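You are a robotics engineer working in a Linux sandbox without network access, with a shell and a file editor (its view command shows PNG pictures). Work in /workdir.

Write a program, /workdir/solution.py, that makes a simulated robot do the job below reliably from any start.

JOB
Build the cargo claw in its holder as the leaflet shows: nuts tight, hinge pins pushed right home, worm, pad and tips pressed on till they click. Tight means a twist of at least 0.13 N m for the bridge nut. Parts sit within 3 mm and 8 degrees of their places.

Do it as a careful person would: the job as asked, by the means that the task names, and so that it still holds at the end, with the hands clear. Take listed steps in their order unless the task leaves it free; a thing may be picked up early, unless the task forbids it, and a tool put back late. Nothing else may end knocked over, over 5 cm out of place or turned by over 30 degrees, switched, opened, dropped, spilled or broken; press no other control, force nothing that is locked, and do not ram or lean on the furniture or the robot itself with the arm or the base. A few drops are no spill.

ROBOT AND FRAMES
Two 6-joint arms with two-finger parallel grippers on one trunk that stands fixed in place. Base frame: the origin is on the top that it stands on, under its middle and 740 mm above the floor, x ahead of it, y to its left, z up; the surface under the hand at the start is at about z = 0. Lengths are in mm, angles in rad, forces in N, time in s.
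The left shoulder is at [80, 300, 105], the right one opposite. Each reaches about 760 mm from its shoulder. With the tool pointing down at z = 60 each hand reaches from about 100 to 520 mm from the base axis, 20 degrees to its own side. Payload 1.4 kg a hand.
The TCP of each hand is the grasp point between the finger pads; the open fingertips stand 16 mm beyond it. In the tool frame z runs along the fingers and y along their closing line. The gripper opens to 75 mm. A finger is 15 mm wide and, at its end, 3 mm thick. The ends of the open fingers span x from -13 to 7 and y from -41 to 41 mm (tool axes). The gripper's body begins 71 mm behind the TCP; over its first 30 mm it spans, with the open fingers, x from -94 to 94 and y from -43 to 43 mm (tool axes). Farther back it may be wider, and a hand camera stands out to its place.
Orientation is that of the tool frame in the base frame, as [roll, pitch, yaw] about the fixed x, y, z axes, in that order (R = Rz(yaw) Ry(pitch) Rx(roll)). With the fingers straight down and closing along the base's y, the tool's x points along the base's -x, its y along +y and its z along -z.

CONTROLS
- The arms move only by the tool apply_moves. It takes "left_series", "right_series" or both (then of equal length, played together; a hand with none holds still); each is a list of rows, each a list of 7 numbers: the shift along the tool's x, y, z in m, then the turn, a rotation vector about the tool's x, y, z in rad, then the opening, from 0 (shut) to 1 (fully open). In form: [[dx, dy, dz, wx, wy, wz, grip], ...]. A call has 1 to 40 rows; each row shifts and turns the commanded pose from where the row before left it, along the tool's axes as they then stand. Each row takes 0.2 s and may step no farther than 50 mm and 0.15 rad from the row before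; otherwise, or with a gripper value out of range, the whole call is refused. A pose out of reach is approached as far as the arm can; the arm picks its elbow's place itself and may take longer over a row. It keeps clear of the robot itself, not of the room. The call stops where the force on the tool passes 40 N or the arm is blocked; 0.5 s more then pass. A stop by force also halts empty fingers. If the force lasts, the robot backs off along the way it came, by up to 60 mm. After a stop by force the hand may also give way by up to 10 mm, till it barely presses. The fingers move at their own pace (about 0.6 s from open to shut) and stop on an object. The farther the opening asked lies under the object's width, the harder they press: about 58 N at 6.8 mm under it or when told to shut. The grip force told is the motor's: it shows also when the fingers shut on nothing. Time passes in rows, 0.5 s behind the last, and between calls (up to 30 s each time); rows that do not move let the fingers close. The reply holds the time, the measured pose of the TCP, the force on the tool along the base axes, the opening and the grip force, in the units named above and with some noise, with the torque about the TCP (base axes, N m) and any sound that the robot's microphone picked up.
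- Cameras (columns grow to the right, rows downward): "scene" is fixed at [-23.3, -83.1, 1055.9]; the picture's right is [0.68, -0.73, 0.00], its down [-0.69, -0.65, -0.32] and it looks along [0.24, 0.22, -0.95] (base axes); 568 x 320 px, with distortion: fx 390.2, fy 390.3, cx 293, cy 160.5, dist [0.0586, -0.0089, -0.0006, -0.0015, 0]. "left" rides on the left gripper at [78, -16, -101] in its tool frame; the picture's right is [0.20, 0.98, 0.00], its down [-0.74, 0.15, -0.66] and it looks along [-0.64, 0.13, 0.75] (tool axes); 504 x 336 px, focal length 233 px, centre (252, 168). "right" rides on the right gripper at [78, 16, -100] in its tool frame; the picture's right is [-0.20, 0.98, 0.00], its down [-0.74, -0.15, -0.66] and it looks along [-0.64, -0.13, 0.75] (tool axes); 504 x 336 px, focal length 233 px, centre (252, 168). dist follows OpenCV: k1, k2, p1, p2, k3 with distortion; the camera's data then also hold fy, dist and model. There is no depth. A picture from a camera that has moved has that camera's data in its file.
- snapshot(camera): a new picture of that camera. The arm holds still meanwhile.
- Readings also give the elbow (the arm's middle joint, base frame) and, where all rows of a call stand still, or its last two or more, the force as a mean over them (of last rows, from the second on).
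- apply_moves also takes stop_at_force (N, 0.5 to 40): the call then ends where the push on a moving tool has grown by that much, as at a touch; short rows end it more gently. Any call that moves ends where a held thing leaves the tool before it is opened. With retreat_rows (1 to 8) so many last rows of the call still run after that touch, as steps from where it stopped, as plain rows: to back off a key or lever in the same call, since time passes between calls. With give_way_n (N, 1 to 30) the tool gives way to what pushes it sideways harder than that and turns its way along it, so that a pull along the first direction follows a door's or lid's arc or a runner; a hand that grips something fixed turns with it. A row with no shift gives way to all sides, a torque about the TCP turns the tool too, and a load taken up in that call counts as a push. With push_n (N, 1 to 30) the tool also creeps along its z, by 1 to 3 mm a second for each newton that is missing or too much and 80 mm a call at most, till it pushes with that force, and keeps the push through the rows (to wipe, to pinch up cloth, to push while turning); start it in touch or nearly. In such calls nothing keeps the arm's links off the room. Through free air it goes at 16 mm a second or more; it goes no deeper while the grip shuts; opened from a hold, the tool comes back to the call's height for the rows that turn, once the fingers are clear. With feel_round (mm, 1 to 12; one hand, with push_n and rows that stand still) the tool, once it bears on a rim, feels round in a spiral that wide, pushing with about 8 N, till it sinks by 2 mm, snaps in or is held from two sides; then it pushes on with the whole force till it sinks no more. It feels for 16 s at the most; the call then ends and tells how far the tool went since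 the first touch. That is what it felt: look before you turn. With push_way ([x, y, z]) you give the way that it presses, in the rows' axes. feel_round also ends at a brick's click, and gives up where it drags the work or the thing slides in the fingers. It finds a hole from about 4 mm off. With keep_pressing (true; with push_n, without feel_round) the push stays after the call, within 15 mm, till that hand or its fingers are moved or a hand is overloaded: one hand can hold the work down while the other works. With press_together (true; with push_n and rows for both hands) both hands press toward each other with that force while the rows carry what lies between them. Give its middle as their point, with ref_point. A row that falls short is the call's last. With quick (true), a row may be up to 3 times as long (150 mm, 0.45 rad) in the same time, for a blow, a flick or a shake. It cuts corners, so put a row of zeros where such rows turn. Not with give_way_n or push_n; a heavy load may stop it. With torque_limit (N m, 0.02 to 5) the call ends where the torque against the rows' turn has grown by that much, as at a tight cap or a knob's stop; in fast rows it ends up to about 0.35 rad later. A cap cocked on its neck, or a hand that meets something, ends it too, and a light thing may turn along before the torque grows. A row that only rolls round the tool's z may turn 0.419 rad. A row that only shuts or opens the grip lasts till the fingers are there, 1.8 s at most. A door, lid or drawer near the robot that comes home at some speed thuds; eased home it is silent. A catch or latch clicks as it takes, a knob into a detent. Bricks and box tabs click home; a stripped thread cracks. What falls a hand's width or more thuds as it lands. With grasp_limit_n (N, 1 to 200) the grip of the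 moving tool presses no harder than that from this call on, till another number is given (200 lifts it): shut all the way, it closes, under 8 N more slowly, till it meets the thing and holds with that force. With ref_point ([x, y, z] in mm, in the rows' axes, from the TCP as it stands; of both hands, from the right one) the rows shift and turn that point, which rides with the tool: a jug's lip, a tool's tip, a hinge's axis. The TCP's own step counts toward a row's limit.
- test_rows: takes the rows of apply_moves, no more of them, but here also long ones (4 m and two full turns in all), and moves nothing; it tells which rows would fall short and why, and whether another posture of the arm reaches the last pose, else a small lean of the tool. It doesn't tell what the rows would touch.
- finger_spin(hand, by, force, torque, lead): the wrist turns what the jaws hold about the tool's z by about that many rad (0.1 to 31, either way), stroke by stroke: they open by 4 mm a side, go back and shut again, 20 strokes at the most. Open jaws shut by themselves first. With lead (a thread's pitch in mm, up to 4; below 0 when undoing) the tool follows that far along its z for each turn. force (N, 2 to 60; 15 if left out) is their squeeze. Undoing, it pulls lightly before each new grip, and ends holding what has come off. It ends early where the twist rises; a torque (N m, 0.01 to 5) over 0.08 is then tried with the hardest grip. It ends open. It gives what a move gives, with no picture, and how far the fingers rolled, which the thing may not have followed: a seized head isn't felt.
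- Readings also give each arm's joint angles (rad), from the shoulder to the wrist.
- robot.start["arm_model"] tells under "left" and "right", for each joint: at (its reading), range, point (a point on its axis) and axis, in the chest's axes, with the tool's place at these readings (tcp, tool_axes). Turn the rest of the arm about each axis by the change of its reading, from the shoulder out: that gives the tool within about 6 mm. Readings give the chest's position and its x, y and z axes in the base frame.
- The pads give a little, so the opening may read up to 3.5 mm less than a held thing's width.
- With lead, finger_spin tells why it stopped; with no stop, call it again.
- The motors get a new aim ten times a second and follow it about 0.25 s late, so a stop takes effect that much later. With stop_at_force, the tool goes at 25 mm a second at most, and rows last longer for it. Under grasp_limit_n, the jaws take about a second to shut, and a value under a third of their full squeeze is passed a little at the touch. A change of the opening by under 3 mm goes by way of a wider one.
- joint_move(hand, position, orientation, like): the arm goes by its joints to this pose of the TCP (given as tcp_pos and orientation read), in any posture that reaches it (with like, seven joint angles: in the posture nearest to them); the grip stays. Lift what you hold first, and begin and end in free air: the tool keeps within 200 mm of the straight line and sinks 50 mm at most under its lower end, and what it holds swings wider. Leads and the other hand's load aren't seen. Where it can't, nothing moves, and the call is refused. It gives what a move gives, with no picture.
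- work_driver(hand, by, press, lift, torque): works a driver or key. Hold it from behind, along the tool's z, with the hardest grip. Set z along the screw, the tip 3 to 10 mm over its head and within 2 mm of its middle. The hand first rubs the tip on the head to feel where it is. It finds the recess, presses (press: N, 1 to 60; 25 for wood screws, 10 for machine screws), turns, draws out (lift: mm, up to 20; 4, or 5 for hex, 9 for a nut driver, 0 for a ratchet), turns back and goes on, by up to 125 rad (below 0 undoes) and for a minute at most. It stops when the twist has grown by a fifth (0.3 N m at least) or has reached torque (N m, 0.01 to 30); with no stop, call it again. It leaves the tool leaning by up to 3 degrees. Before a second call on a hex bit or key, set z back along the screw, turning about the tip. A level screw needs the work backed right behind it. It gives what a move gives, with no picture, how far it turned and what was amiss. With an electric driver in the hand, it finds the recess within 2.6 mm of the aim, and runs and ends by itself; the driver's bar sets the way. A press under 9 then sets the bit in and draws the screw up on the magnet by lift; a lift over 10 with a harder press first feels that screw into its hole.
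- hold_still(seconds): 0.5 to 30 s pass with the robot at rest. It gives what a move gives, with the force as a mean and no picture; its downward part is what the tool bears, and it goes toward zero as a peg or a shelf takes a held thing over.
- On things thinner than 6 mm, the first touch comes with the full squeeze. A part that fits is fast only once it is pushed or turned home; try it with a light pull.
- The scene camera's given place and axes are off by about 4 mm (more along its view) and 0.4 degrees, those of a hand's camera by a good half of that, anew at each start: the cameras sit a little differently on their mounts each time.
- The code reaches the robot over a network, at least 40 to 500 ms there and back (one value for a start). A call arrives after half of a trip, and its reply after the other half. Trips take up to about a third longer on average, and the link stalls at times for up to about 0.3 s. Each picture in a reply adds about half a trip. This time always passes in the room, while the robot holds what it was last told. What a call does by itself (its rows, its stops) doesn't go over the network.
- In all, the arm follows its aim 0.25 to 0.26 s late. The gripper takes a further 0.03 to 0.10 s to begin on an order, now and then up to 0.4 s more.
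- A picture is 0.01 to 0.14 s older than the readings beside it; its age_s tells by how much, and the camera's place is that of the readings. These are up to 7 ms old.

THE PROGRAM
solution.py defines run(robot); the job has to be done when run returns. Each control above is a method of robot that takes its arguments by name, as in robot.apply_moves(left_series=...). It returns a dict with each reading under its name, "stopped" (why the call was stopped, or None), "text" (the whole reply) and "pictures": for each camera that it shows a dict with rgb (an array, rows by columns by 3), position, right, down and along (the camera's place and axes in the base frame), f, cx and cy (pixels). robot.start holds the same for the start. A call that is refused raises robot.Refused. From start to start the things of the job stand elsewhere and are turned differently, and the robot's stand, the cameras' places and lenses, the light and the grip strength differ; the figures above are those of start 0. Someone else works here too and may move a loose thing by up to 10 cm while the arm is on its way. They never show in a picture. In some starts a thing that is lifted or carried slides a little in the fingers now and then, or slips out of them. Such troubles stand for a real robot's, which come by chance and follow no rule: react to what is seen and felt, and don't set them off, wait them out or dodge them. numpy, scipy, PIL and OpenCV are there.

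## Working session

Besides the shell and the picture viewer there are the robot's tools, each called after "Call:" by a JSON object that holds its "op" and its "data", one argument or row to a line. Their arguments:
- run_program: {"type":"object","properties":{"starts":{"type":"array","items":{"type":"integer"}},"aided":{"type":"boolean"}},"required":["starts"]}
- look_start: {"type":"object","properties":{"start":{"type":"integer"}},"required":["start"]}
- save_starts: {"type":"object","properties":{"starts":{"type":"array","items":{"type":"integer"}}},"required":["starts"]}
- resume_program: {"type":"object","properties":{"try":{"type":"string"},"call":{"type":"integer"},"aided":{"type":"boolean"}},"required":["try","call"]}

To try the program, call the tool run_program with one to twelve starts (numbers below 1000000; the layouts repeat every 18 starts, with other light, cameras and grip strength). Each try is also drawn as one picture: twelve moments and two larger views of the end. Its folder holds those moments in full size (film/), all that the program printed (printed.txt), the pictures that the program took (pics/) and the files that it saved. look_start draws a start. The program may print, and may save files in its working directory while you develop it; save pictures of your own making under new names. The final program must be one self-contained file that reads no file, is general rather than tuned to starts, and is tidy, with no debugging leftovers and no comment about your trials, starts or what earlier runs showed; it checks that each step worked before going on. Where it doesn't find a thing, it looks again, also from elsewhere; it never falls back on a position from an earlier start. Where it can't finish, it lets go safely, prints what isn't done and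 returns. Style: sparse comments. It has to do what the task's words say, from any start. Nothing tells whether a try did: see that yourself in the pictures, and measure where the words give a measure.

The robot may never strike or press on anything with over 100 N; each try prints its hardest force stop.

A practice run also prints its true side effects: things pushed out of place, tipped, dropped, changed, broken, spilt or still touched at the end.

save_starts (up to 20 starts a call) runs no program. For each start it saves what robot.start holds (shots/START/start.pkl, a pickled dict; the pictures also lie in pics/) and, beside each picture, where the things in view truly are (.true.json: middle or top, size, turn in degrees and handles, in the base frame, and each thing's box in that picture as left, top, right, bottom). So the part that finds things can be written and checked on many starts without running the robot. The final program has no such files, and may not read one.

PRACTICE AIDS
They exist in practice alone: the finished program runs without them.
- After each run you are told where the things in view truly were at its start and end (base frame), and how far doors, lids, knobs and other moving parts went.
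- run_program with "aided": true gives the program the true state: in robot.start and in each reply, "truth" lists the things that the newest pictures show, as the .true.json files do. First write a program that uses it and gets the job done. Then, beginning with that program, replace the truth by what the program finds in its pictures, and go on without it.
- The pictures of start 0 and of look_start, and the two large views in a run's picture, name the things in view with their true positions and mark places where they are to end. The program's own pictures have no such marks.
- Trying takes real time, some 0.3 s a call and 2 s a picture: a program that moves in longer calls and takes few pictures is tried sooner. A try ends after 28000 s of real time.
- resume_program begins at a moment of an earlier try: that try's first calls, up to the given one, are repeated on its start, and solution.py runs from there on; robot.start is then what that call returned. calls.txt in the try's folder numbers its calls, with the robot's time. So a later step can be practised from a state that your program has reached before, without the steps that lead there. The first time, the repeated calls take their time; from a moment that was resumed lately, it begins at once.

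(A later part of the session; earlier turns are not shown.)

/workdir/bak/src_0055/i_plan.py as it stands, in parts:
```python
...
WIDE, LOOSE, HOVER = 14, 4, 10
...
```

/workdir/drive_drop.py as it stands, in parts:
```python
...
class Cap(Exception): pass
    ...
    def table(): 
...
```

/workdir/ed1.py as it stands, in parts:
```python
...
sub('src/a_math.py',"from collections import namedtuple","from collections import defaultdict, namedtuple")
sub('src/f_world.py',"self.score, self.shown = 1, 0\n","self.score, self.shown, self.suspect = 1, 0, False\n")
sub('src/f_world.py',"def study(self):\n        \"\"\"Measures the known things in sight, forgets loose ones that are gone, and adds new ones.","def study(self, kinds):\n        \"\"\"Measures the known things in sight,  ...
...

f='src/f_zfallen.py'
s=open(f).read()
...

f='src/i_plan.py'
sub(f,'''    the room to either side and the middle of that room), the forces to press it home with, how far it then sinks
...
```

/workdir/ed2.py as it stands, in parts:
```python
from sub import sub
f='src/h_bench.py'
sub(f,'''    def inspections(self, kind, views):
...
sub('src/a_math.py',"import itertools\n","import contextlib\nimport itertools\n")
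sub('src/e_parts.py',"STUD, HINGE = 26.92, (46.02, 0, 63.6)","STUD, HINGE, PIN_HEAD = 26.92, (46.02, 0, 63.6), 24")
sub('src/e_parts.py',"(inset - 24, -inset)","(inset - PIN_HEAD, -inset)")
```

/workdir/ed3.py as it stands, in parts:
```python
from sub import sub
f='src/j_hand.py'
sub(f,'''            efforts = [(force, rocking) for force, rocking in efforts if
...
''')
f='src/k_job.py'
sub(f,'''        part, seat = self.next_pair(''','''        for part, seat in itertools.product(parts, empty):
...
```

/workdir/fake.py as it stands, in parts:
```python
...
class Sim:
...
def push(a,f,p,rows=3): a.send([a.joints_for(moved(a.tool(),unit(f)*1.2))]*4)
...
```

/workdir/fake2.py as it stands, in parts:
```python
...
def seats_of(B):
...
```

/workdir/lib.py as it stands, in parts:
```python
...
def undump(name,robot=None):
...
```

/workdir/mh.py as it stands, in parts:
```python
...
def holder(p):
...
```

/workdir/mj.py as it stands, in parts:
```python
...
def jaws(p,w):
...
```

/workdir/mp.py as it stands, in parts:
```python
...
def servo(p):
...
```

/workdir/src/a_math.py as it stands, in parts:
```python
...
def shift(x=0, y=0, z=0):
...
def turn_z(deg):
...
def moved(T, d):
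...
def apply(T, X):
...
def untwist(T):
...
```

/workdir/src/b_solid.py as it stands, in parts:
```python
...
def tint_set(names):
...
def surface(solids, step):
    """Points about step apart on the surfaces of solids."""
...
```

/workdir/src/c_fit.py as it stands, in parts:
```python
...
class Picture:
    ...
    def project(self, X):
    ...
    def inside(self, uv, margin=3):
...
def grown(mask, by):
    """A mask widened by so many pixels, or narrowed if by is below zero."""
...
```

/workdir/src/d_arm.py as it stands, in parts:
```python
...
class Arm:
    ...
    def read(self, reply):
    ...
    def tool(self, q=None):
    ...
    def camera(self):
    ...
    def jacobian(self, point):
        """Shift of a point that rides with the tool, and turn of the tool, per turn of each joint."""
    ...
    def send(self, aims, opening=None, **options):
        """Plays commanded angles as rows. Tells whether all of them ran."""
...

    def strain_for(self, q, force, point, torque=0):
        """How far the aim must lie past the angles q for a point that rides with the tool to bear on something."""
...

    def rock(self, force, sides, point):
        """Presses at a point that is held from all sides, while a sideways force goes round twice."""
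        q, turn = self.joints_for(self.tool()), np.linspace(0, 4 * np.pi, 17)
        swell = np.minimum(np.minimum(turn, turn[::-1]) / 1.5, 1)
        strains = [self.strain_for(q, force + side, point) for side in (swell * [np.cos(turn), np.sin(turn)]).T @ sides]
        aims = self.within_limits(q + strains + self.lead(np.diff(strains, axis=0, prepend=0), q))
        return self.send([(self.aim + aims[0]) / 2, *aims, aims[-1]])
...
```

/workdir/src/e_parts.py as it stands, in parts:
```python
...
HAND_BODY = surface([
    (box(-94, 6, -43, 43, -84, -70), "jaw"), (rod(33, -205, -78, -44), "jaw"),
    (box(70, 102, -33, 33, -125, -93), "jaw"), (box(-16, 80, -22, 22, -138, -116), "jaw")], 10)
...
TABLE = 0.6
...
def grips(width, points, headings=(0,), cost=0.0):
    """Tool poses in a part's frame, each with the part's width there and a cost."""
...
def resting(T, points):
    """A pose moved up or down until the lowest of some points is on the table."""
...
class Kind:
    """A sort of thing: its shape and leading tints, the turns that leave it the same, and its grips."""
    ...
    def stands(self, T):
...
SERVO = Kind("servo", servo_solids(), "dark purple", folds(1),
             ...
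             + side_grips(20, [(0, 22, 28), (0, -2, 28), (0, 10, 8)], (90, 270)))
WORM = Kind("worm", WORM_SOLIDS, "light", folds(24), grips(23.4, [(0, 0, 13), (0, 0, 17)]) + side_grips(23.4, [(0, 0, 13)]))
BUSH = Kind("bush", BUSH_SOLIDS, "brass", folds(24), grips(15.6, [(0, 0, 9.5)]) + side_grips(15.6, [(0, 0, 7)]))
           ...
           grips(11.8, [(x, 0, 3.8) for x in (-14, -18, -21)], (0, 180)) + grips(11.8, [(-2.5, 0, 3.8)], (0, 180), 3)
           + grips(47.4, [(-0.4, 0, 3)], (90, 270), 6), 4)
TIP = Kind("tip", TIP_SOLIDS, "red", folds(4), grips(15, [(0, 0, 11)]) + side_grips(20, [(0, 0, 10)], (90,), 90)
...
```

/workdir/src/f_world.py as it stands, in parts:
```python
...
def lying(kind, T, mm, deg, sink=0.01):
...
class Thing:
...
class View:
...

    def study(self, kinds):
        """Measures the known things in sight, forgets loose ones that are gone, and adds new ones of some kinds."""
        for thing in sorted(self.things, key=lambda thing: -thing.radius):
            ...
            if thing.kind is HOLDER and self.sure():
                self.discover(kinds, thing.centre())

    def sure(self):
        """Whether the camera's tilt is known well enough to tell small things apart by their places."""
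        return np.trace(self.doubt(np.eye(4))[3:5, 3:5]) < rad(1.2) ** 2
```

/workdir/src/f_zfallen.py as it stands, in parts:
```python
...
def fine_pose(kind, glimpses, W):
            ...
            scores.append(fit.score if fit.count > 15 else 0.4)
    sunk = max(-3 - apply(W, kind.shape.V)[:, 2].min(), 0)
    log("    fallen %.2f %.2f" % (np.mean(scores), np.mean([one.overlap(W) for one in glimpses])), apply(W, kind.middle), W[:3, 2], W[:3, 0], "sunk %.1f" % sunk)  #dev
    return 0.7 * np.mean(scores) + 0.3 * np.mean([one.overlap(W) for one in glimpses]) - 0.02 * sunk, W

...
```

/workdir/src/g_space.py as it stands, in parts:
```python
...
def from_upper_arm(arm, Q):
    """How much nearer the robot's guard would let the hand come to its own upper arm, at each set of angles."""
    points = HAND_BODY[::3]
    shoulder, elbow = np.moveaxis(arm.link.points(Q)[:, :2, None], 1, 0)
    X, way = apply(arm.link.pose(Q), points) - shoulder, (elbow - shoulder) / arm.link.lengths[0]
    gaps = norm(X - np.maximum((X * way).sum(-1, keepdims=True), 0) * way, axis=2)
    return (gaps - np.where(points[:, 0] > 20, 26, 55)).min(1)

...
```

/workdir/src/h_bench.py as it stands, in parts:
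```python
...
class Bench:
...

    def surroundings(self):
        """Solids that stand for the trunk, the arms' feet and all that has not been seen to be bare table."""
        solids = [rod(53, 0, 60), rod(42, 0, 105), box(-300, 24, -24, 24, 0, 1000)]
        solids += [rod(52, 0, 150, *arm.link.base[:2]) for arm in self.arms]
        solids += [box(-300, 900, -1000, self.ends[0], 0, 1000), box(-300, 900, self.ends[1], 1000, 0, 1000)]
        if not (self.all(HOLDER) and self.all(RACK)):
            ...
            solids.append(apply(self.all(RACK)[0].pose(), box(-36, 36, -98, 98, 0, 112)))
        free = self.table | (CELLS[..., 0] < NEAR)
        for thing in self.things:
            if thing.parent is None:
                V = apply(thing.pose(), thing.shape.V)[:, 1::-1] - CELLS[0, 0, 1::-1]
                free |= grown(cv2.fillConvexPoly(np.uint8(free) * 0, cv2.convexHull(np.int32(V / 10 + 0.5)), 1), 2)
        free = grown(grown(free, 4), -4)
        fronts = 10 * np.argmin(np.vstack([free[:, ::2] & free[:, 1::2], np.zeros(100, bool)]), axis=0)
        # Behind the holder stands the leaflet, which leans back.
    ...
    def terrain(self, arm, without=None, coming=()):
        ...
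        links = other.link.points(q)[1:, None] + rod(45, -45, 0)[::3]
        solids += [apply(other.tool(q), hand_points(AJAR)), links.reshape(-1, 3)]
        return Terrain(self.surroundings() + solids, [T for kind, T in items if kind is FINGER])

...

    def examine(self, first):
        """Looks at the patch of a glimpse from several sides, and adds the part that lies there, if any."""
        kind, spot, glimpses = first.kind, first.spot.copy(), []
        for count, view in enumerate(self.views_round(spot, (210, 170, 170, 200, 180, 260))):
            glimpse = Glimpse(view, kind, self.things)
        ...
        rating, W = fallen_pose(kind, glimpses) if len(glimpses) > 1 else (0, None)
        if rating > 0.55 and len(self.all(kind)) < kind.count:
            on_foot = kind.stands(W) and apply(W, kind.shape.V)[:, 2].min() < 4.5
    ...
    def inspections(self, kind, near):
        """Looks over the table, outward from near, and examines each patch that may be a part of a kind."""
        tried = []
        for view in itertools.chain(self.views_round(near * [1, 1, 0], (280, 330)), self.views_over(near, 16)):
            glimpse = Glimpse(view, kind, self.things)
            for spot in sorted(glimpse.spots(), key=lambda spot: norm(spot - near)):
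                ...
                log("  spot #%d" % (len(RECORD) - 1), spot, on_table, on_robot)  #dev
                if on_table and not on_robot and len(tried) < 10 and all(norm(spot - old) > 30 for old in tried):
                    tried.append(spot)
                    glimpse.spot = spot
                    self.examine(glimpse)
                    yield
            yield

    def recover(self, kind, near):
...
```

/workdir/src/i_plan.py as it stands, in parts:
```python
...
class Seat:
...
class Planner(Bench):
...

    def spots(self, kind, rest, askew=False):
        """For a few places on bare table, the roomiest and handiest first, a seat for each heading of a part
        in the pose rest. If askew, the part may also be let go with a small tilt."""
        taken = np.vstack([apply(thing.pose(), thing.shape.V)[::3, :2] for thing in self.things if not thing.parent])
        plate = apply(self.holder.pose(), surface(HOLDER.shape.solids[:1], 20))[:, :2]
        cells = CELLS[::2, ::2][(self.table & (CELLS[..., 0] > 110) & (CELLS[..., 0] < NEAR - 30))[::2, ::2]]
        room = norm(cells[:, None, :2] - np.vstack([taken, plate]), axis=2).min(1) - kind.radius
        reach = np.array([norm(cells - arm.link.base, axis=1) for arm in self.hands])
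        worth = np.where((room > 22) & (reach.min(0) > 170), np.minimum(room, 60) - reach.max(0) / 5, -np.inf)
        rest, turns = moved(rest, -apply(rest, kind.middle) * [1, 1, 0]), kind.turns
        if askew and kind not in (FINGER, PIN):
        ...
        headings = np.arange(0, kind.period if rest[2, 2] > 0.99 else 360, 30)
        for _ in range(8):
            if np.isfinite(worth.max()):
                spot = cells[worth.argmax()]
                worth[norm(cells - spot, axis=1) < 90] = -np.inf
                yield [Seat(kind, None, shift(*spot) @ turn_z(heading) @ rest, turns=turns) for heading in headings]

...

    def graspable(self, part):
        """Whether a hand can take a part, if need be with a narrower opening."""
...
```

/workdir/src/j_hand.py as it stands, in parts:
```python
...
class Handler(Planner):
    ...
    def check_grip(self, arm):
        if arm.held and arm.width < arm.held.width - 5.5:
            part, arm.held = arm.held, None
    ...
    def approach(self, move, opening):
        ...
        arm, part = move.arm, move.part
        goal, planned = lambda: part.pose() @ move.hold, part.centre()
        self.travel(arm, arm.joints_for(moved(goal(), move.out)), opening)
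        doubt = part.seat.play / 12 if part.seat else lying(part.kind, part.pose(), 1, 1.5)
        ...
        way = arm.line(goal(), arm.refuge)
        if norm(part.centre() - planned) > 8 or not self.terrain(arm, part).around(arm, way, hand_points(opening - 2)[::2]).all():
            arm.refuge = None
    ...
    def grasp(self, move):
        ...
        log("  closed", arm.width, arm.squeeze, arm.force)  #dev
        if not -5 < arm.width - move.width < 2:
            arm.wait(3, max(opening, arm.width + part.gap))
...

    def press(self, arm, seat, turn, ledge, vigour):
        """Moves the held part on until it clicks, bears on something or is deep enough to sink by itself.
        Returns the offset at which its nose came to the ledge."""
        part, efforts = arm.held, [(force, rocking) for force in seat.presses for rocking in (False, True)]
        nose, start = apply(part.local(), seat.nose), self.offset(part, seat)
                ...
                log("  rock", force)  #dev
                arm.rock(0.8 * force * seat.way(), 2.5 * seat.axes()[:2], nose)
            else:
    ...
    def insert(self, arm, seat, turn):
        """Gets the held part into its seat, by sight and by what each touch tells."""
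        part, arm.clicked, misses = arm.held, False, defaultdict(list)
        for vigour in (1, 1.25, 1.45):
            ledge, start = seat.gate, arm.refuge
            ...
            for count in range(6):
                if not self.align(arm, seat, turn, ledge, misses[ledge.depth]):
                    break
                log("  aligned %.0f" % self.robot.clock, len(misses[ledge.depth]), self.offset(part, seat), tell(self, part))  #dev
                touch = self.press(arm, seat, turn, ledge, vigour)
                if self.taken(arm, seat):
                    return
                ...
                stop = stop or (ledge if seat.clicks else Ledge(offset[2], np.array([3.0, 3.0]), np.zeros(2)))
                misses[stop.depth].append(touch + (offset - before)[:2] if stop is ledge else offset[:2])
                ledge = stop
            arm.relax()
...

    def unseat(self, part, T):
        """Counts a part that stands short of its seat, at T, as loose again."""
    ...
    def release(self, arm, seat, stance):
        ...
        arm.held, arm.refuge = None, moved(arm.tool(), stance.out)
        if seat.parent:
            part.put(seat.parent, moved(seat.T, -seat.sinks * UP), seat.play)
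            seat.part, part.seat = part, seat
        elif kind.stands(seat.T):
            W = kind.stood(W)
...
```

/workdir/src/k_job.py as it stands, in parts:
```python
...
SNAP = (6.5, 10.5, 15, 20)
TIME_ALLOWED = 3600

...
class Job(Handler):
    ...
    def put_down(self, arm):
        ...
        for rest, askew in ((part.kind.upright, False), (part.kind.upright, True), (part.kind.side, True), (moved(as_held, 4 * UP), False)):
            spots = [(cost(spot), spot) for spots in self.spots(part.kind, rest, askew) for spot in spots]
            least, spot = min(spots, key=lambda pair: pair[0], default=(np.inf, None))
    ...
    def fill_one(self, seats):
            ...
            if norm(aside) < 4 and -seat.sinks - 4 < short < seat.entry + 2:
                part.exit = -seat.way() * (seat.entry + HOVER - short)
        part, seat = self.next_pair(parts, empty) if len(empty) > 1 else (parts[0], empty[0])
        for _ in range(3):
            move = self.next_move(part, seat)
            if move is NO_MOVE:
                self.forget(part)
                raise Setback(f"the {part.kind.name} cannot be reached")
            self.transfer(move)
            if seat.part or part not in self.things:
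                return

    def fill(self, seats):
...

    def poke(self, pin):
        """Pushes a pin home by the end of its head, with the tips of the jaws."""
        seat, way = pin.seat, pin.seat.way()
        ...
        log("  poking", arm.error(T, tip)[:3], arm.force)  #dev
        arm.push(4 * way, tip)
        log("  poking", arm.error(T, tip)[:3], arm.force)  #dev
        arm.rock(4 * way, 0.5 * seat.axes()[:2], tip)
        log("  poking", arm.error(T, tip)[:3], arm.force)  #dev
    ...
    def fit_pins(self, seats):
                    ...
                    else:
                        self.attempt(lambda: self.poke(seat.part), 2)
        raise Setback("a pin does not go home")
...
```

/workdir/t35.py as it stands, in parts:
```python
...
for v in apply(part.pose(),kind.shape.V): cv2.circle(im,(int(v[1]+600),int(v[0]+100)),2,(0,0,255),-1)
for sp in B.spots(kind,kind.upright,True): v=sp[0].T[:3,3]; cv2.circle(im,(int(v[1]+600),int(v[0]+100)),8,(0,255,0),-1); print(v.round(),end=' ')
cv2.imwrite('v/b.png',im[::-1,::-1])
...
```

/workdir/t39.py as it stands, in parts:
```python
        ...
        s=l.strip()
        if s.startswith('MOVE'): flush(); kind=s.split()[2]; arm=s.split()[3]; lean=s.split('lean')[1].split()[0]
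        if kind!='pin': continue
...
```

```bash
cd /workdir; sed -i "s/lean=s.split('lean')\[1\].split()\[0\]/lean=(s+' lean 0').split('lean')[1].split()[0]/" t39.py; OMP_NUM_THREADS=1 python t39.py | sed 's/  */ /g; s/\[ /[/g' | head -70
```

```text
019_start15 ('right', '35', array([0.5, -0.4, 2.2, 0.8, -0.2, -0.3]))
 a [-0.2 -0.1 25.6] p [-0.1 -3. 22.6] [0. -5.6 25.3] b [-0.2 -5.4 25.7] l [-0.6 -3.2 23.3]
 a [0.4 -0. 26. ] p [0.9 -4.1 22.6] [1.3 -5.9 24.6] b [1.2 -6. 24.6] l [0.7 -3.8 23.2]
 a [-0.5 -1.6 25.2] p [0.4 -5.6 23.1] [0.6 -6.4 23.6] b [0.6 -6.3 23.6] l [0.4 -4.7 23.1]
 a [0.9 -1.5 25.5] p [1.4 -4. 22.2] [2.2 -6.3 24.7] b [2.2 -6.6 24.7] l [1.6 -4.3 23.2]
 a [1.2 0.1 26.2] p [0.7 -3.1 22. ] [0.9 -5.7 24.8] b [0.9 -6. 24.8] l [0.4 -3.9 23.2]
 a [1. -1.1 25.6] p [0.3 -4.6 22.8] [0.9 -5.7 23.8] b [0.9 -5.6 23.8] l [0.6 -4.2 23.2]
 a [1. -3. 25.7] p [1.8 -6.3 23.4]
021_start18 ('left', '30', array([-0.8, -0.5, 2.2, 0.9, -0.1, -0. ]))
 a [0.5 -0.1 25.8] p [1. -1.8 20.7] [1.3 -9.6 22.2] b [0.6 -8.6 21.1] l [0.3 -7.8 23. ]
 a [0.2 -0.5 25.8] p [0.1 -2.3 22.3] [1.2 -4.7 24. ] b [0.4 -3.7 22.9] l [0.4 -3.7 23. ]
 a [0.9 -0.9 25.8] p [1.4 -3.4 22.7] [3.2 -4.4 24.1] b [1.6 -3.8 23. ] l [1.6 -3.7 23.1]
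 a [0.8 -0.4 24.7] p [1. -2.3 22.8] [3. -3.7 24.2] b [0.7 -3. 23.2] l [0.7 -3. 23.2]
 a [0.9 -0.2 25.4] p [0.6 -2.3 22.8] [2.5 -4. 24.6] b [1. -2.8 23.2] l [1. -2.8 23.2]
 a [1.5 -0.4 25.3] p [2.4 -3.8 22.8] [3.5 -6.4 25.6] b [1.4 -4.4 23.1] l [1.4 -4.4 23.1]
 a [1.4 -1.4 25. ] p [1.5 -5.1 22.5] [2.5 -6.7 24.1] b [1.2 -5.3 23.2] l [1.2 -5.3 23.2]
 a [0.8 0.6 26.5] p [1. -2.1 22.3] [2.1 -3.9 24.8] b [1.4 -3.2 23.2] l [1.4 -3.2 23.2]
 a [1.2 -0.6 26. ] p [1.3 -2.6 22. ] [2.2 -4.2 23.7] b [1.5 -3.7 22.8] l [1.4 -3.6 22.9]
 a [1.1 1.8 25.9] p [1. -0. 22.5] [1.5 -0.9 1.3] b [0.1 0.3 -0.2] l [0.1 0.1 -0.2]
021_start27 ('left', '30', array([-1.4, -0.2, 2.2, 0.6, 0.1, 0.2]))
 a [-0.4 0.1 24.8] p [-0.6 0.1 23.4] [0.3 -0. 22.6] b [-0.7 0.6 22.1] l [-0.8 1. 23.1]
 a [0.9 -0.1 26. ] p [-0.5 -1.6 24.6] [1.7 -2.7 25.7] b [-0.6 -1.5 24.7] l [-0.5 -1.7 23.8]
 a [0.6 -0. 25.7] p [-1.2 -1.2 23. ] [0.7 -3.1 25.2] b [-2. -1.3 24. ] l [-2. -1.4 23.6]
 a [0.4 -0.9 27.8] p [0.2 -1.2 22.9] [1.5 -3.9 25.6] b [0.2 -1.5 23.5] l [0.2 -1.5 23.4]
 a [0.4 -0.1 26.3] p [-1.6 -0.4 23. ] [0.2 -3.2 25.6] b [-2. -0.9 23.5] l [-2. -0.9 23.4]
 a [0.5 0.5 25. ] p [-1.6 -1. 23.9] [0. -2.8 25.3] b [-1.4 -0.6 23.1] l [-1.4 -0.6 23.1]
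 a [-0.3 -0.5 25.5] p [-2.2 -1.2 22.5] [-0.3 -3.8 25.4] b [-0.5 -1.3 22.7] l [-0.6 -1.2 23.2]
 a [0.8 0.2 24.7] p [-0.9 -1.1 22.9] [0.7 -3.2 24.9] b [-0.6 -1.4 23.1] l [-0.6 -1.4 23.2]
 a [0.9 -0.7 26.1] p [-1.2 -1.6 23.2] [0.2 -3.6 25.5] b [-0.8 -1.9 23.2] l [-0.8 -1.9 23.2]
 a [0.8 -0.9 26.6] p [-1.3 -1.8 23. ] [0.4 -3.4 25. ] b [-1.1 -1.9 23.2] l [-1.1 -1.9 23.2]
 a [0.6 -0.6 25. ] p [-1.7 -1.4 22.7] [0.3 -3.1 24.5] b [-1.3 -1.4 23.5] l [-1.3 -1.4 23.4]
 a [1.1 -0.6 25.7] p [-0.7 -1.6 23.1] [1.5 -3.4 25.4] b [-0.3 -1.8 23.4] l [-0.3 -1.8 23.4]
 a [0.3 -0.6 26.5] p [1.5 -2. 23.6] [2.6 -3.5 25.4] b [1.5 -2.1 23.3] l [1.5 -2.2 23.2]
 a [0.7 -1.2 25.8] p [-0.8 -1.8 22.6] [0.5 -3.4 25. ] b [-0.5 -2.4 23.4] l [-0.5 -2.4 23.3]
 a [1.2 -0.8 25.2] p [-0.4 -1.4 22.3] [1.1 -3.5 24.5] b [-0.4 -2. 23. ] l [-0.5 -1.9 23.1]
 a [0.2 -1.5 26.7] p [-0.4 -1.9 22.6] [1.7 -4. 24.8] b [-0.1 -2.5 23.2] l [-0.1 -2.5 23.2]
 a [0.7 -0.6 24.4] p [0.3 -1.8 22.7] [1.9 -3.3 24.4] b [0.5 -2.1 22.9] l [0.4 -2.1 23. ]
 a [1.2 -0.9 25.9] p [0.7 -1.9 22.8] [2.4 -3.9 25.3] b [1.4 -2.2 23.4] l [1.4 -2.2 23.3]
021_start27 ('right', '30', array([0.6, -0.1, 1.9, 0.8, -0.2, -0. ]))
 a [-0.1 -0.2 25.5] p [0.3 -1.6 21.5] [-0.8 -3.9 24.2] b [-1.2 -1.3 22. ] l [-1. -0.8 23.1]
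 a [0.4 -0.1 25.8] p [0.6 -2.6 22.3] [-0.6 -5.2 25.1] b [-0.1 -3.3 23. ] l [-0.1 -3.2 23.1]
 a [-0.7 -0.7 24.1] p [-0.4 -2.4 22.6] [-1. -4.5 24.8] b [-1.7 -2.5 23.1] l [-1.7 -2.5 23.1]
 a [-0.7 -1. 26.5] p [-0.7 -2.8 22.3] [-1.3 -4.4 24. ] b [-0.8 -3.5 23.1] l [-0.8 -3.5 23.1]
 a [-0.2 -0.8 25.4] p [0.1 -2.8 22.6] [-0.4 -4. 24.6] b [0.2 -2.8 23.3] l [0.2 -2.8 23.2]
 a [-0.8 -1.6 24.8] p [0.1 -4.4 23.1] [-0.5 -5.8 25. ] b [-1. -4.2 23.2] l [-1. -4.2 23.2]
 a [-0.3 -2.8 26.3] p [-0.4 -5.2 22.3] [-1.2 -7.3 24.8] b [-0.1 -4.8 23.1] l [-0.1 -4.8 23.2]
 a [-0.8 -2. 26.3] p [-1.2 -5. 23.4] [-1.8 -6. 24.5] b [-1.4 -4.5 23. ] l [-1.4 -4.4 23.1]
 a [-0. -3.1 24.8] p [-0. -4.5 22.5] [-0.6 -6.7 25.3] b [-0.2 -5.1 23.2] l [-0.2 -5. 23.2]
 a [-1. 1.1 26.3] p [-1. -1.3 22.5] [-1.1 -3.1 25. ] b [-1.9 -0.9 23. ] l [-1.9 -0.9 23.1]
 a [0.6 0.9 25.1] p [1.1 -0.5 23. ] [-0.3 -2. 25.1] b [0.5 -0.7 23. ] l [0.5 -0.7 23. ]
 a [-0.7 -2.6 26.6] p [-0.7 -6.3 24.3] [-1.6 -6.2 24.8] b [-1.2 -4.6 23.1] l [-1.2 -4.6 23.2]
 a [2.3 -0.2 25.4] p [2.3 -4. 22.8] [1.7 -6.3 25.8] b [2.6 -3.4 23. ] l [2.6 -3.4 23.2]
 a [-0.1 0.8 26.4] p [-0. -1.3 22.6] [-1. -3.1 25.4] b [-0.2 -1.4 23.2] l [-0.2 -1.4 23.2]
 a [2.1 -1.2 26. ] p [2.8 -4.3 24. ] [1.8 -4.9 24.6] b [2. -3. 23.1] l [2. -2.9 23.1]
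 a [-1.7 -0.1 26.3] p [-2.1 -1.5 22.3] [-2.7 -3.6 24.8] b [-2.8 -1.4 23. ] l [-2.8 -1.4 23.1]
021_start29 ('right', '35', array([0.5, -0.4, 2.2, 0.8, -0.1, -0.2]))
 a [0.1 -0.8 27.4] p [-0. -4.4 23.7] [0.6 -6.4 25.7] b [-0.1 -4.2 23.3] l [-0.1 -4.2 23.2]
 a [0.3 -0.8 24.9] p [0.7 -4.6 23.3] [1.2 -7.2 25.7] b [0.1 -4.7 23.1] l [0.1 -4.7 23.2]
 a [0.2 -0.3 25. ] p [0.9 -2.9 22.8] [0.8 -5.1 25.5] b [0.1 -3.4 23.4] l [0.1 -3.4 23.3]
 a [0.2 -1.7 25.5] p [0.4 -3.7 22.7] [0.9 -6.5 25.7] b [-0.1 -3.9 23.2] l [-0.1 -3.9 23.2]
 a [0.6 -2.1 25.6] p [0.8 -2.9 22.7] [0.9 -5.9 25.5] b [0.4 -4. 23.1] l [0.4 -4. 23.2]
 a [0.2 -2.5 25.2] p [0.7 -4.1 22.6] [1.5 -5.6 24.1] b [0.1 -4.3 23.1] l [0.1 -4.3 23.2]
 a [0. 1.5 24.8] p [-0.2 0.1 22.8] [-0.4 -1.6 2.3] b [-1.1 1.6 -0.3] l [-0.9 0.6 -0.7]
021_start33 ('right', '35', array([0.5, -0.4, 2.2, 0.8, -0.1, -0.3]))
 a [0.2 -0.2 26.5] p [2.2 -4.7 23. ] [2. -7.7 25.9] b [1.8 -4.7 23.4] l [1.7 -4.8 23.2]
 a [-0.5 -0.8 26.6] p [0.3 -2.2 22.8] [0.5 -5. 25.2] b [-0.2 -3.1 23.2] l [-0.2 -3.1 23.2]
 a [-0.3 -1.1 25.3] p [0.5 -4.2 23.4] [0.2 -5.9 24.9] b [-0.2 -4.1 23. ] l [-0.1 -4.1 23.1]
 a [-0.1 -1.4 25.2] p [0. -3.8 22.5] [0.7 -6. 24.9] b [-2. -4. 23.2] l [-2. -4. 23.2]
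 a [-0.3 -1.3 24.8] p [0.3 -5. 23.2] [-0.1 -6.1 24.6] b [0. -5.2 23.3] l [0. -5.2 23.3]
 a [1. -0.5 26.3] p [2.3 -4.6 22.7] [1.7 -6.4 24.4] b [1.5 -5.4 23.2] l [1.5 -5.4 23.2]
```

```bash
cd /workdir; cat > p1.py <<'E'
from sub import sub
# guard model
sub('src/g_space.py','''    """How much nearer the robot's guard would let the hand come to its own upper arm, at each set of angles."""
    points = HAND_BODY[::3]
''','''    """How much nearer the robot's guard would let camera and hand come to the upper arm, at each set of angles."""
    points = np.vstack([(100, -18 * np.sign(arm.link.base[1]), -112), HAND_BODY[HAND_BODY[:, 0] <= 20][::3]])
''')
sub('src/g_space.py','''    return (gaps - np.where(points[:, 0] > 20, 26, 55)).min(1)''','''    return np.minimum(gaps[:, 0] - 47, gaps[:, 1:].min(1) - 52)''')
sub('src/h_bench.py','''        solids += [rod(52, 0, 150, *arm.link.base[:2]) for arm in self.arms]
''','''        solids += [V + arm.link.base for arm in self.arms for V in (rod(40, 0, 105), box(-42, 42, -106, 106, 0, 24))]
''')
sub('src/h_bench.py','''links.reshape(-1, 3)]
''','''links.reshape(-1, 3), rod(70, 0, 170) + other.link.base]
''')
sub('src/h_bench.py','''        free = self.table | (CELLS[..., 0] < NEAR)
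        for thing in self.things:
            if thing.parent is None:
                V = apply(thing.pose(), thing.shape.V)[:, 1::-1] - CELLS[0, 0, 1::-1]
                free |= grown(cv2.fillConvexPoly(np.uint8(free) * 0, cv2.convexHull(np.int32(V / 10 + 0.5)), 1), 2)
        free = grown(grown(free, 4), -4)
''','''        free = grown(grown(self.table | (CELLS[..., 0] < NEAR) | grown(self.footprints(), 2), 4), -4)
''')
sub('src/h_bench.py','''    def surroundings(self):
''','''    def footprints(self):
        """The cells that known things stand on."""
        cells = np.zeros(self.table.shape, np.uint8)
        for thing in self.things:
            if thing.parent is None:
                V = apply(thing.pose(), thing.shape.V)[:, 1::-1] - CELLS[0, 0, 1::-1]
                cv2.fillConvexPoly(cells, cv2.convexHull(np.int32(V / 10 + 0.5)), 1)
        return cells > 0

    def surroundings(self):
''')
# search order
sub('src/h_bench.py','''    def examine(self, first):
        """Looks at the patch of a glimpse from several sides, and adds the part that lies there, if any."""
        kind, spot, glimpses = first.kind, first.spot.copy(), []
''','''    def examine(self, first, spot):
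        """Looks from several sides at a spot in a glimpse, and adds the part that lies there, if any."""
        kind, first.spot, spot, glimpses = first.kind, spot, spot.copy(), []
''')
sub('src/h_bench.py','rating > 0.55 and','rating > 0.62 and')
sub('src/h_bench.py','''a part of a kind."""
        tried = []
''','''a part of a kind.
        The holder has many light and dark patches of its own; they come last."""
        tried, later = [], []
''')
sub('src/h_bench.py','''                if on_table and not on_robot and len(tried) < 10 and all(norm(spot - old) > 30 for old in tried):
                    tried.append(spot)
                    glimpse.spot = spot
                    self.examine(glimpse)
                    yield
            yield
''','''                if on_table and not on_robot and spot[2] < 170 and all(norm(spot - old) > 30 for old in tried):
                    tried.append(spot)
                    if norm((spot - self.holder.centre())[:2]) < 75 and (kind.key & tint_set("light dark")).any():
                        later += [(glimpse, spot)] * (len(later) < 8)
                    elif len(tried) - len(later) <= 12:
                        yield self.examine(glimpse, spot)
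            yield
        yield from itertools.starmap(self.examine, later)
''')
sub('src/f_zfallen.py','''    sunk = max(-3 - apply(W, kind.shape.V)[:, 2].min(), 0)
''','''    low = apply(W, kind.shape.V)[:, 2].min() - TABLE
    likely = 0.04 * (kind.stands(W) and abs(low) < 2) - 0.02 * max(-3 - low, 0)
''')
sub('src/f_zfallen.py','"sunk %.1f" % sunk','"low %.1f" % low')
sub('src/f_zfallen.py',' - 0.02 * sunk, W',' + likely, W')
# servo end for end
sub('src/f_world.py','''    def study(self, kinds):
''','''    def find_spline(self, servo):
        """A servo looks much the same from both ends; turns it round if its brass spline shows at the other one."""
        T, brass = inv(self.arm.camera()[0]) @ servo.pose(), grown(tint_set("brass")[self.pic.tints], 1)
        places = [self.pic.project(apply(U, SPLINE)) for U in (T, T @ END_FOR_END)]
        here, there = (brass[tuple(np.int32(uv[self.pic.inside(uv)] + 0.5).T[::-1])].sum() / len(uv) for uv in places)
        if there > here + 0.4:
            log("  servo turned round", here, there)  #dev
            W = servo.pose() @ END_FOR_END
            servo.put(None, W, lying(SERVO, W, 3, 3))
            self.measure(servo)

    def study(self, kinds):
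''')
sub('src/f_world.py','''                self.discover(kinds, thing.centre())
''','''                self.discover(kinds, thing.centre())
        for thing in self.things:
            if thing.kind is SERVO and thing.parent is None and SERVO.stands(thing.pose()) and self.sees(thing):
                self.find_spline(thing)
''')
sub('src/e_parts.py','''WORM = Kind(''','''SPLINE, END_FOR_END = surface(SERVO.shape.solids[-1:], 1.5), shift(0, 20.2) @ turn_z(180)
WORM = Kind(''')
sub('src/j_hand.py','''        goal, planned = lambda: part.pose() @ move.hold, part.centre()
''','''        goal, planned = lambda: part.pose() @ move.hold, part.pose()
''')
sub('src/j_hand.py','''        if norm(part.centre() - planned) > 8 or not''','''        if norm(untwist(inv(planned) @ part.pose()) / np.repeat([9, 0.6], 3)) > 1 or not''')
# pin by its shaft
sub('src/e_parts.py','''           + grips(47.4, [(-0.4, 0, 3)], (90, 270), 6), 4)''','''           + grips(47.4, [(-0.4, 0, 3)], (90, 270), 6) + grips(4.2, [(14, 0, 2.4), (14, 0, 3.6)], (0, 180), 5), 4)''')
sub('src/j_hand.py','''        if arm.held and arm.width < arm.held.width - 5.5:''','''        if arm.held and not arm.grips(arm.held.width):''')
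sub('src/j_hand.py','''        if not -5 < arm.width - move.width < 2:''','''        if not arm.grips(move.width) or arm.width > move.width + 2:''')
sub('src/d_arm.py','''    def strain_for(''','''    def grips(self, width):
        """Whether the shut jaws are far enough apart to have something of a width between them."""
        return self.width > max(width - 5.2, 1.2)

    def strain_for(''')
# pins that cannot be pulled
sub('src/j_hand.py','''    def unseat(self, part, T):''','''    def count_in(self, part, seat):
        part.put(seat.parent, moved(seat.T, -seat.sinks * UP), seat.play)
        seat.part, part.seat = part, seat

    def unseat(self, part, T):''')
sub('src/j_hand.py','''        if seat.parent:
            part.put(seat.parent, moved(seat.T, -seat.sinks * UP), seat.play)
            seat.part, part.seat = part, seat
''','''        if seat.parent:
            self.count_in(part, seat)
''')
sub('src/k_job.py','''                part.exit = -seat.way() * (seat.entry + HOVER - short)
''','''                part.exit = -seat.way() * (seat.entry + HOVER - short)
                if part.kind is PIN and (short < 9 and seat not in self.stubborn or self.plan(part, seat) is NO_MOVE):
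                    return self.count_in(part, seat)
''')
E
python p1.py; grep -n "def test_rows\|stubborn" src/*.py; sed -n 1,200p runs/021_start18/log.txt >/dev/null; ./lg 021_start18 "PINS" 60 "align|nudge|advance|pressed|twisted|stroke|fallen|travel|glimpse|spot" | cut -c1-200 | head -50
```

```text
src/k_job.py:89:                if part.kind is PIN and (short < 9 and seat not in self.stubborn or self.plan(part, seat) is NO_MOVE):
PINS 1993 2 2 3 3 -1.1 0.9 -0.5 5.1 true 367 157 62 yaw 46.0 z 55.0 70.0 true 302 175 62 yaw 135.0 z 55.0 70.0 true 284 109 62 yaw -134.0 z 55.0 70.0 true 346 88 62 yaw -
POKE 1993 left 2.2 -0.0 -0.4 -0.9 -0.2 -0.8 0.4 
 poking -1.7 -1.4 0.2 0 0.6 1 
 poking 2.8 2.7 -0.4 1.3 -0.1 0.5 
 poking 5.6 3.3 -1.4 2.8 2.4 1.1 
 poking 5.8 2.7 -1.1 2.6 3.7 0.2 
POKE 2024 right 1.9 0.3 0.6 -0.7 -0.2 -0.7 -0.6 
 poking -0.5 0.5 -1.1 -1.2 -0.6 1.7 
 poking -4.8 -1.9 1.9 -2 -1.8 0.6 
 poking -5.2 -2.0 1.7 -3.9 -3.6 0.7 
 poking -8.5 -3.1 -0.7 -2.2 -2.8 0.1 
CHECKPOINT 1035 2050.1 cpu 178
 #207 rack:0.8/2.1 holder:0.6/3.6 tip:0.7/1.9 tip:0.8/1.3 pin:0.8/2.5 pin:0.7/5.6 
 #208 rack:0.7/1.5 holder:0.7/3.5 tip:0.7/1.5 pin:0.8/2.4 pin:0.8/5.1 
PINS 2062 2 2 0.0 3.8 true 302 174 62 yaw 136.0 z 55.0 70.0 true 348 89 62 yaw -40.0 z 54.0 71.0 
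 relay inf inf inf inf inf inf inf inf inf inf inf 
 relay inf inf inf inf inf inf inf inf inf inf inf 
 relay inf inf inf inf inf inf inf inf inf inf 
 relay inf inf inf inf inf inf inf inf inf inf inf inf 
 relay inf inf inf inf inf inf inf inf inf 
 relay inf inf inf inf inf inf inf 
 relay inf inf inf inf inf inf inf inf inf inf 
 relay inf inf inf inf inf inf inf 
SETBACK 2062 the pin cannot be reached
FOUND 2111 pin 0.8 False 347.3 87.4 62.2 -0.0 -0.0 1 0.6 0.7 0.0 true 348 89 62 yaw -40.0 z 54.0 71.0 
 relay inf inf inf inf inf inf inf inf inf 
 relay inf inf inf inf inf inf inf inf inf inf inf 
 relay inf inf inf inf inf inf inf inf inf 
 relay inf inf inf inf inf inf inf inf inf inf inf 
 relay inf inf inf inf inf inf inf 
 relay inf inf inf inf inf inf inf 
 relay inf inf inf inf inf inf inf inf inf inf 
 relay inf inf inf inf inf inf inf 
SETBACK 2111 the pin cannot be reached
FOUND 2154 pin 0.7 False 347.2 87.1 63.2 -0.7 0.6 0.0 0.6 0.7 0.1 true 348 89 62 yaw -40.0 z 54.0 71.0 
 relay inf inf inf inf inf inf inf inf inf inf inf 
 relay inf inf inf inf inf inf inf inf inf inf inf 
 relay inf inf inf inf inf inf inf inf inf inf 
 relay inf inf inf inf inf inf inf inf inf inf inf inf 
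 relay inf inf inf inf inf inf inf inf 
 relay inf inf inf inf inf inf inf 
 relay inf inf inf inf inf inf inf inf inf inf 
 relay inf inf inf inf inf inf inf 
SETBACK 2154 the pin cannot be reached
FOUND 2199 pin 0.7 False 347.0 87.7 62.9 -0.0 -0.1 0.9 0.6 0.7 0.1 true 348 89 62 yaw -40.0 z 54.0 71.0 
 relay inf inf inf inf inf inf inf inf inf inf inf 
 relay inf inf inf inf inf inf inf inf inf inf inf 
 relay inf inf inf inf inf inf inf inf inf inf 
 relay inf inf inf inf inf inf inf inf inf inf inf inf 
 relay inf inf inf inf inf inf inf inf 
```

```bash
cd /workdir; cat > p2.py <<'E'
from sub import sub
sub('src/k_job.py','''                if part.kind is PIN and (short < 9 and seat not in self.stubborn or self.plan(part, seat) is NO_MOVE):
                    return self.count_in(part, seat)
        part, seat = self.next_pair(parts, empty) if len(empty) > 1 else (parts[0], empty[0])
        for _ in range(3):
            move = self.next_move(part, seat)
            if move is NO_MOVE:
''','''                break
        else:
            part, seat = self.next_pair(parts, empty) if len(empty) > 1 else (parts[0], empty[0])
        for _ in range(3):
            move = self.next_move(part, seat)
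            if move is NO_MOVE and part.kind is PIN and part.exit is not None:
                # It stands in its hole, so it can still be pushed home from behind.
                return self.count_in(part, seat)
            if move is NO_MOVE:
''')
sub('src/k_job.py','''    def poke(self, pin):
''','''    def poke(self, pin, force):
''')
sub('src/k_job.py','arm.push(4 * way, tip)','arm.push(force * way, tip)')
sub('src/k_job.py','arm.rock(4 * way, 0.5 * seat.axes()[:2], tip)','arm.rock(force * way, (force - 2.5) / 3 * seat.axes()[:2], tip)')
sub('src/k_job.py','self.poke(seat.part), 2)','self.poke(seat.part, 4 + min(count, 4)), 2)')
sub('src/k_job.py','TIME_ALLOWED = 3600','TIME_ALLOWED = 3000')
# spots and gaps
sub('src/i_plan.py','''    def spots(self, kind, rest, askew=False):
        """For a few places on bare table, the roomiest and handiest first, a seat for each heading of a part
        in the pose rest. If askew, the part may also be let go with a small tilt."""
        taken = np.vstack([apply(thing.pose(), thing.shape.V)[::3, :2] for thing in self.things if not thing.parent])
        plate = apply(self.holder.pose(), surface(HOLDER.shape.solids[:1], 20))[:, :2]
        cells = CELLS[::2, ::2][(self.table & (CELLS[..., 0] > 110) & (CELLS[..., 0] < NEAR - 30))[::2, ::2]]
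        room = norm(cells[:, None, :2] - np.vstack([taken, plate]), axis=2).min(1) - kind.radius
        reach = np.array([norm(cells - arm.link.base, axis=1) for arm in self.hands])
        worth = np.where((room > 22) & (reach.min(0) > 170), np.minimum(room, 60) - reach.max(0) / 5, -np.inf)
''','''    def spots(self, kind, rest, arms, askew=False):
        """For a few places on bare table, the roomiest and handiest for some arms first, a seat for each heading
        of a part in the pose rest. If askew, the part may also be let go with a small tilt."""
        bare = grown(grown(self.table, 1), -1) & ~self.footprints()
        keep = bare & (CELLS[..., 0] > 110) & (CELLS[..., 0] < NEAR - 20)
        cells, room = CELLS[keep], 10 * distance_transform_edt(bare)[keep] - kind.radius
        reach = {arm: norm(cells - arm.link.base, axis=1) for arm in self.hands}
        own, (near, far) = np.min([reach[arm] for arm in arms], 0), np.sort([*reach.values()], 0)[[0, -1]]
        worth = np.minimum(room, 60) - np.maximum(own - 360, 0) / 2 - np.maximum(240 - near, 0) / 2 - far / 8
        worth[(room < 12) | (near < 160) | (own > 480)] = -np.inf
''')
sub('src/i_plan.py','''        for _ in range(8):
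            if np.isfinite(worth.max()):
                spot = cells[worth.argmax()]
                worth[norm(cells - spot, axis=1) < 90] = -np.inf
''','''        for _ in range(8):
            if np.isfinite(worth).any():
                spot = cells[worth.argmax()]
                worth[norm(cells - spot, axis=1) < 75] = -np.inf
''')
s=open('src/i_plan.py').read(); s=s[:s.index('    def graspable(')]+'''    def handiest_move(self, part, seat, arms):
        """The move of a part to its seat, or first to a handier place. A fallen part is stood up first, if it can be,
        and for that it may have to be laid down anew."""
        kind, move = part.kind, self.plan(part, seat)
        fallen = not kind.stands(part.pose())
        if fallen or move.cost > 9:
            detour = self.relay(part, self.spots(kind, kind.upright, arms, fallen), [seat], 22 if fallen else 8)
            move = detour if detour.cost < move.cost + 15 * fallen else move
        for rest in (resting(part.pose(), kind.shape.V), kind.side) * fallen:
            if move is NO_MOVE:
                stands = next(self.spots(kind, kind.upright, self.hands, True), [])
                move = self.relay(part, self.spots(kind, rest, arms, True), stands + [seat], 35)
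        return move

    def next_move(self, part, seat):
        """The handiest move of a part toward its seat, if need be with a narrower opening of the jaws."""
        for part.gap in (WIDE, NARROW):
            arms = [arm for arm in self.hands if self.picks(arm, self.terrain(arm, part), part)]
            if arms and (move := self.handiest_move(part, seat, arms)) is not NO_MOVE:
                return move
        return NO_MOVE
'''; open('src/i_plan.py','w').write(s)
sub('src/k_job.py','self.spots(part.kind, rest, askew)','self.spots(part.kind, rest, [arm], askew)')
# level pushes skid
sub('src/j_hand.py','''    def press(self, arm, seat, turn, ledge, vigour):
        """Moves the held part on until it clicks, bears on something or is deep enough to sink by itself.
        Returns the offset at which its nose came to the ledge."""
''','''    def skid(self, arm, seat):
        """How far aside the nose goes when a level push is stopped: the soft wrist gives way along its own arc."""
        nose = apply(arm.held.local(), seat.nose)
        give = seat.axes() @ arm.jacobian(apply(arm.tool(), nose))[:3] @ arm.strain_for(arm.q, seat.way(), nose)
        return -3 * np.clip(give[:2] / give[2], -1, 1)

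    def press(self, arm, seat, turn, ledge, vigour, sway):
        """Moves the held part on until it clicks, bears on something or is deep enough to sink by itself.
        Returns the offset at which its nose came to the ledge."""
''')
sub('src/j_hand.py','''                arm.rock(0.8 * force * seat.way(), 2.5 * seat.axes()[:2], nose)''','''                arm.rock(0.8 * force * seat.way(), (2.5 + sway) * seat.axes()[:2], nose, 0.035 * sway)''')
sub('src/d_arm.py','''    def rock(self, force, sides, point):
        """Presses at a point that is held from all sides, while a sideways force goes round twice."""''','''    def rock(self, force, sides, point, torque=0):
        """Presses at a point that is held from all sides, while a sideways force goes round and a twist to and fro."""''')
sub('src/d_arm.py','''        strains = [self.strain_for(q, force + side, point) for side in (swell * [np.cos(turn), np.sin(turn)]).T @ sides]
''','''        shares = (swell * [np.cos(turn), np.sin(turn), np.sin(1.5 * turn)]).T
        strains = [self.strain_for(q, force + share[:2] @ sides, point, share[2] * torque) for share in shares]
''')
sub('src/j_hand.py','''        part, arm.clicked, misses = arm.held, False, defaultdict(list)
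''','''        part, arm.clicked, misses, level = arm.held, False, defaultdict(list), seat.way()[2] > -0.5
        skids = [self.skid(arm, seat)] if level else [np.zeros(2)]
''')
sub('src/j_hand.py','''                if not self.align(arm, seat, turn, ledge, misses[ledge.depth]):
                    break
''','''                missed, at_gate = misses[ledge.depth], ledge is seat.gate
                if not self.align(arm, seat, turn, ledge._replace(centre=ledge.centre - 0.45 * at_gate * np.mean(skids, 0)), missed):
                    break
''')
sub('src/j_hand.py','''                touch = self.press(arm, seat, turn, ledge, vigour)
''','''                poised = self.offset(part, seat)[:2]
                touch = self.press(arm, seat, turn, ledge, vigour, 0 if at_gate else min(2.5 * len(missed), 5.5))
''')
sub('src/j_hand.py','''                misses[stop.depth].append(touch + (offset - before)[:2] if stop is ledge else offset[:2])
''','''                if level and at_gate and stop is ledge:
                    missed.append(poised)
                    skids.append(offset[:2] - poised)
                else:
                    misses[stop.depth].append(touch + (offset - before)[:2] if stop is ledge else offset[:2])
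''')
sub('src/j_hand.py','''len(misses[ledge.depth]), self.offset(part, seat), tell''','''len(missed), self.offset(part, seat), np.mean(skids, 0), tell''')
sub('t35.py','B.spots(kind,kind.upright,True)','B.spots(kind,kind.upright,B.arms[:1],True)')
E
python p2.py; (time OMP_NUM_THREADS=1 python t35.py go) 2>&1 | cut -c1-300 | tail -22 & 
cat > t40.py <<'E'
import sys; ARG=sys.argv[1:]; sys.argv=sys.argv[:1]
from fake import *
import fake
exec(open('fake2.py').read().split("def recover")[0].split("SEAT={}")[1])
lib.log=lambda *a:None
for run,f,n in (('021_start26','bench653.pkl',8),('021_start22','bench1061.pkl',4)):
    B=fake.B=undump(f'runs/{run}/{f}',Sim(n)); B.shunned=[]; B.ghosts=[]
    for a in B.arms: a.held=None; a.read=lambda r:None; a.send([B.parked(a)],12)
    S=seats_of(B)['pin']
    for part in B.loose(PIN):
        t=time.time(); m=B.next_move(part,S[0]); print(run,part.centre().round(),'%.1f'%m.cost,m.arm and m.arm.name,m.width,m.seat and m.seat.pose()[:3,3].round(),m.arm and apply(m.hold,PINCH),'%.0fs'%(time.time()-t),flush=True)
E
OMP_NUM_THREADS=1 python t40.py; wait
```

```text
021_start26 [182. 429.   6.] 8.5 left 11.8 [368. 154.  64.] [-14.    0.    3.8] 1s
holder [275. -18.  49.]; nut [247. -18.  95.]; worm [275. -18.  68.]; servo [275.  -8.  37.]; pin [114. 147.   6.]; rack [351. 213.  12.]; pin [210. 116.   6.]; pin [205. 212.   6.]; finger [ 125. -140.   51.]; finger [357. 242.  60.]; finger [327. 129.  60.]; tip [ 404. -120.   11.]; tip [ 343. -22
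left [(np.int64(384), np.float64(12.2), 94, 5, np.float64(1.3)), (np.int64(385), np.float64(12.2), 103, 15, np.float64(1.1)), (np.int64(386), np.float64(12.2), 111, 25, np.float64(1.1)), (np.int64(387), np.float64(12.2), 120, 35, np.float64(1.1)), (np.int64(408), np.float64(12.2), 94, 5, np.float64(
[116.  45.   1.] [116. -35.   1.] [276. 455.   1.] [206. 485.   1.] [286. 375.   1.] [206. 565.   1.] [256. 275.   1.] [136. 455.   1.]   relay []
  relay []
  relay []
  relay []
  relay []
  relay []
  relay []
  relay []
  relay [34.8 34.4 41.6 35.2  inf  inf  inf 34.3  inf  inf  inf  inf]
34.3 [111.44  95.4    6.7 ]

real	0m8.666s
user	0m8.060s
sys	0m0.373s
021_start26 [146. 281.   6.] 20.0 left 4.2 [165. -85.   6.] [14.   0.   2.4] 6s
021_start26 [162. 189.   6.] 8.5 left 11.8 [368. 154.  64.] [-14.    0.    3.8] 1s
021_start22 [125. 236.   6.] 14.1 left 11.8 [285. 245.   6.] [-2.5  0.   3.8] 10s
```

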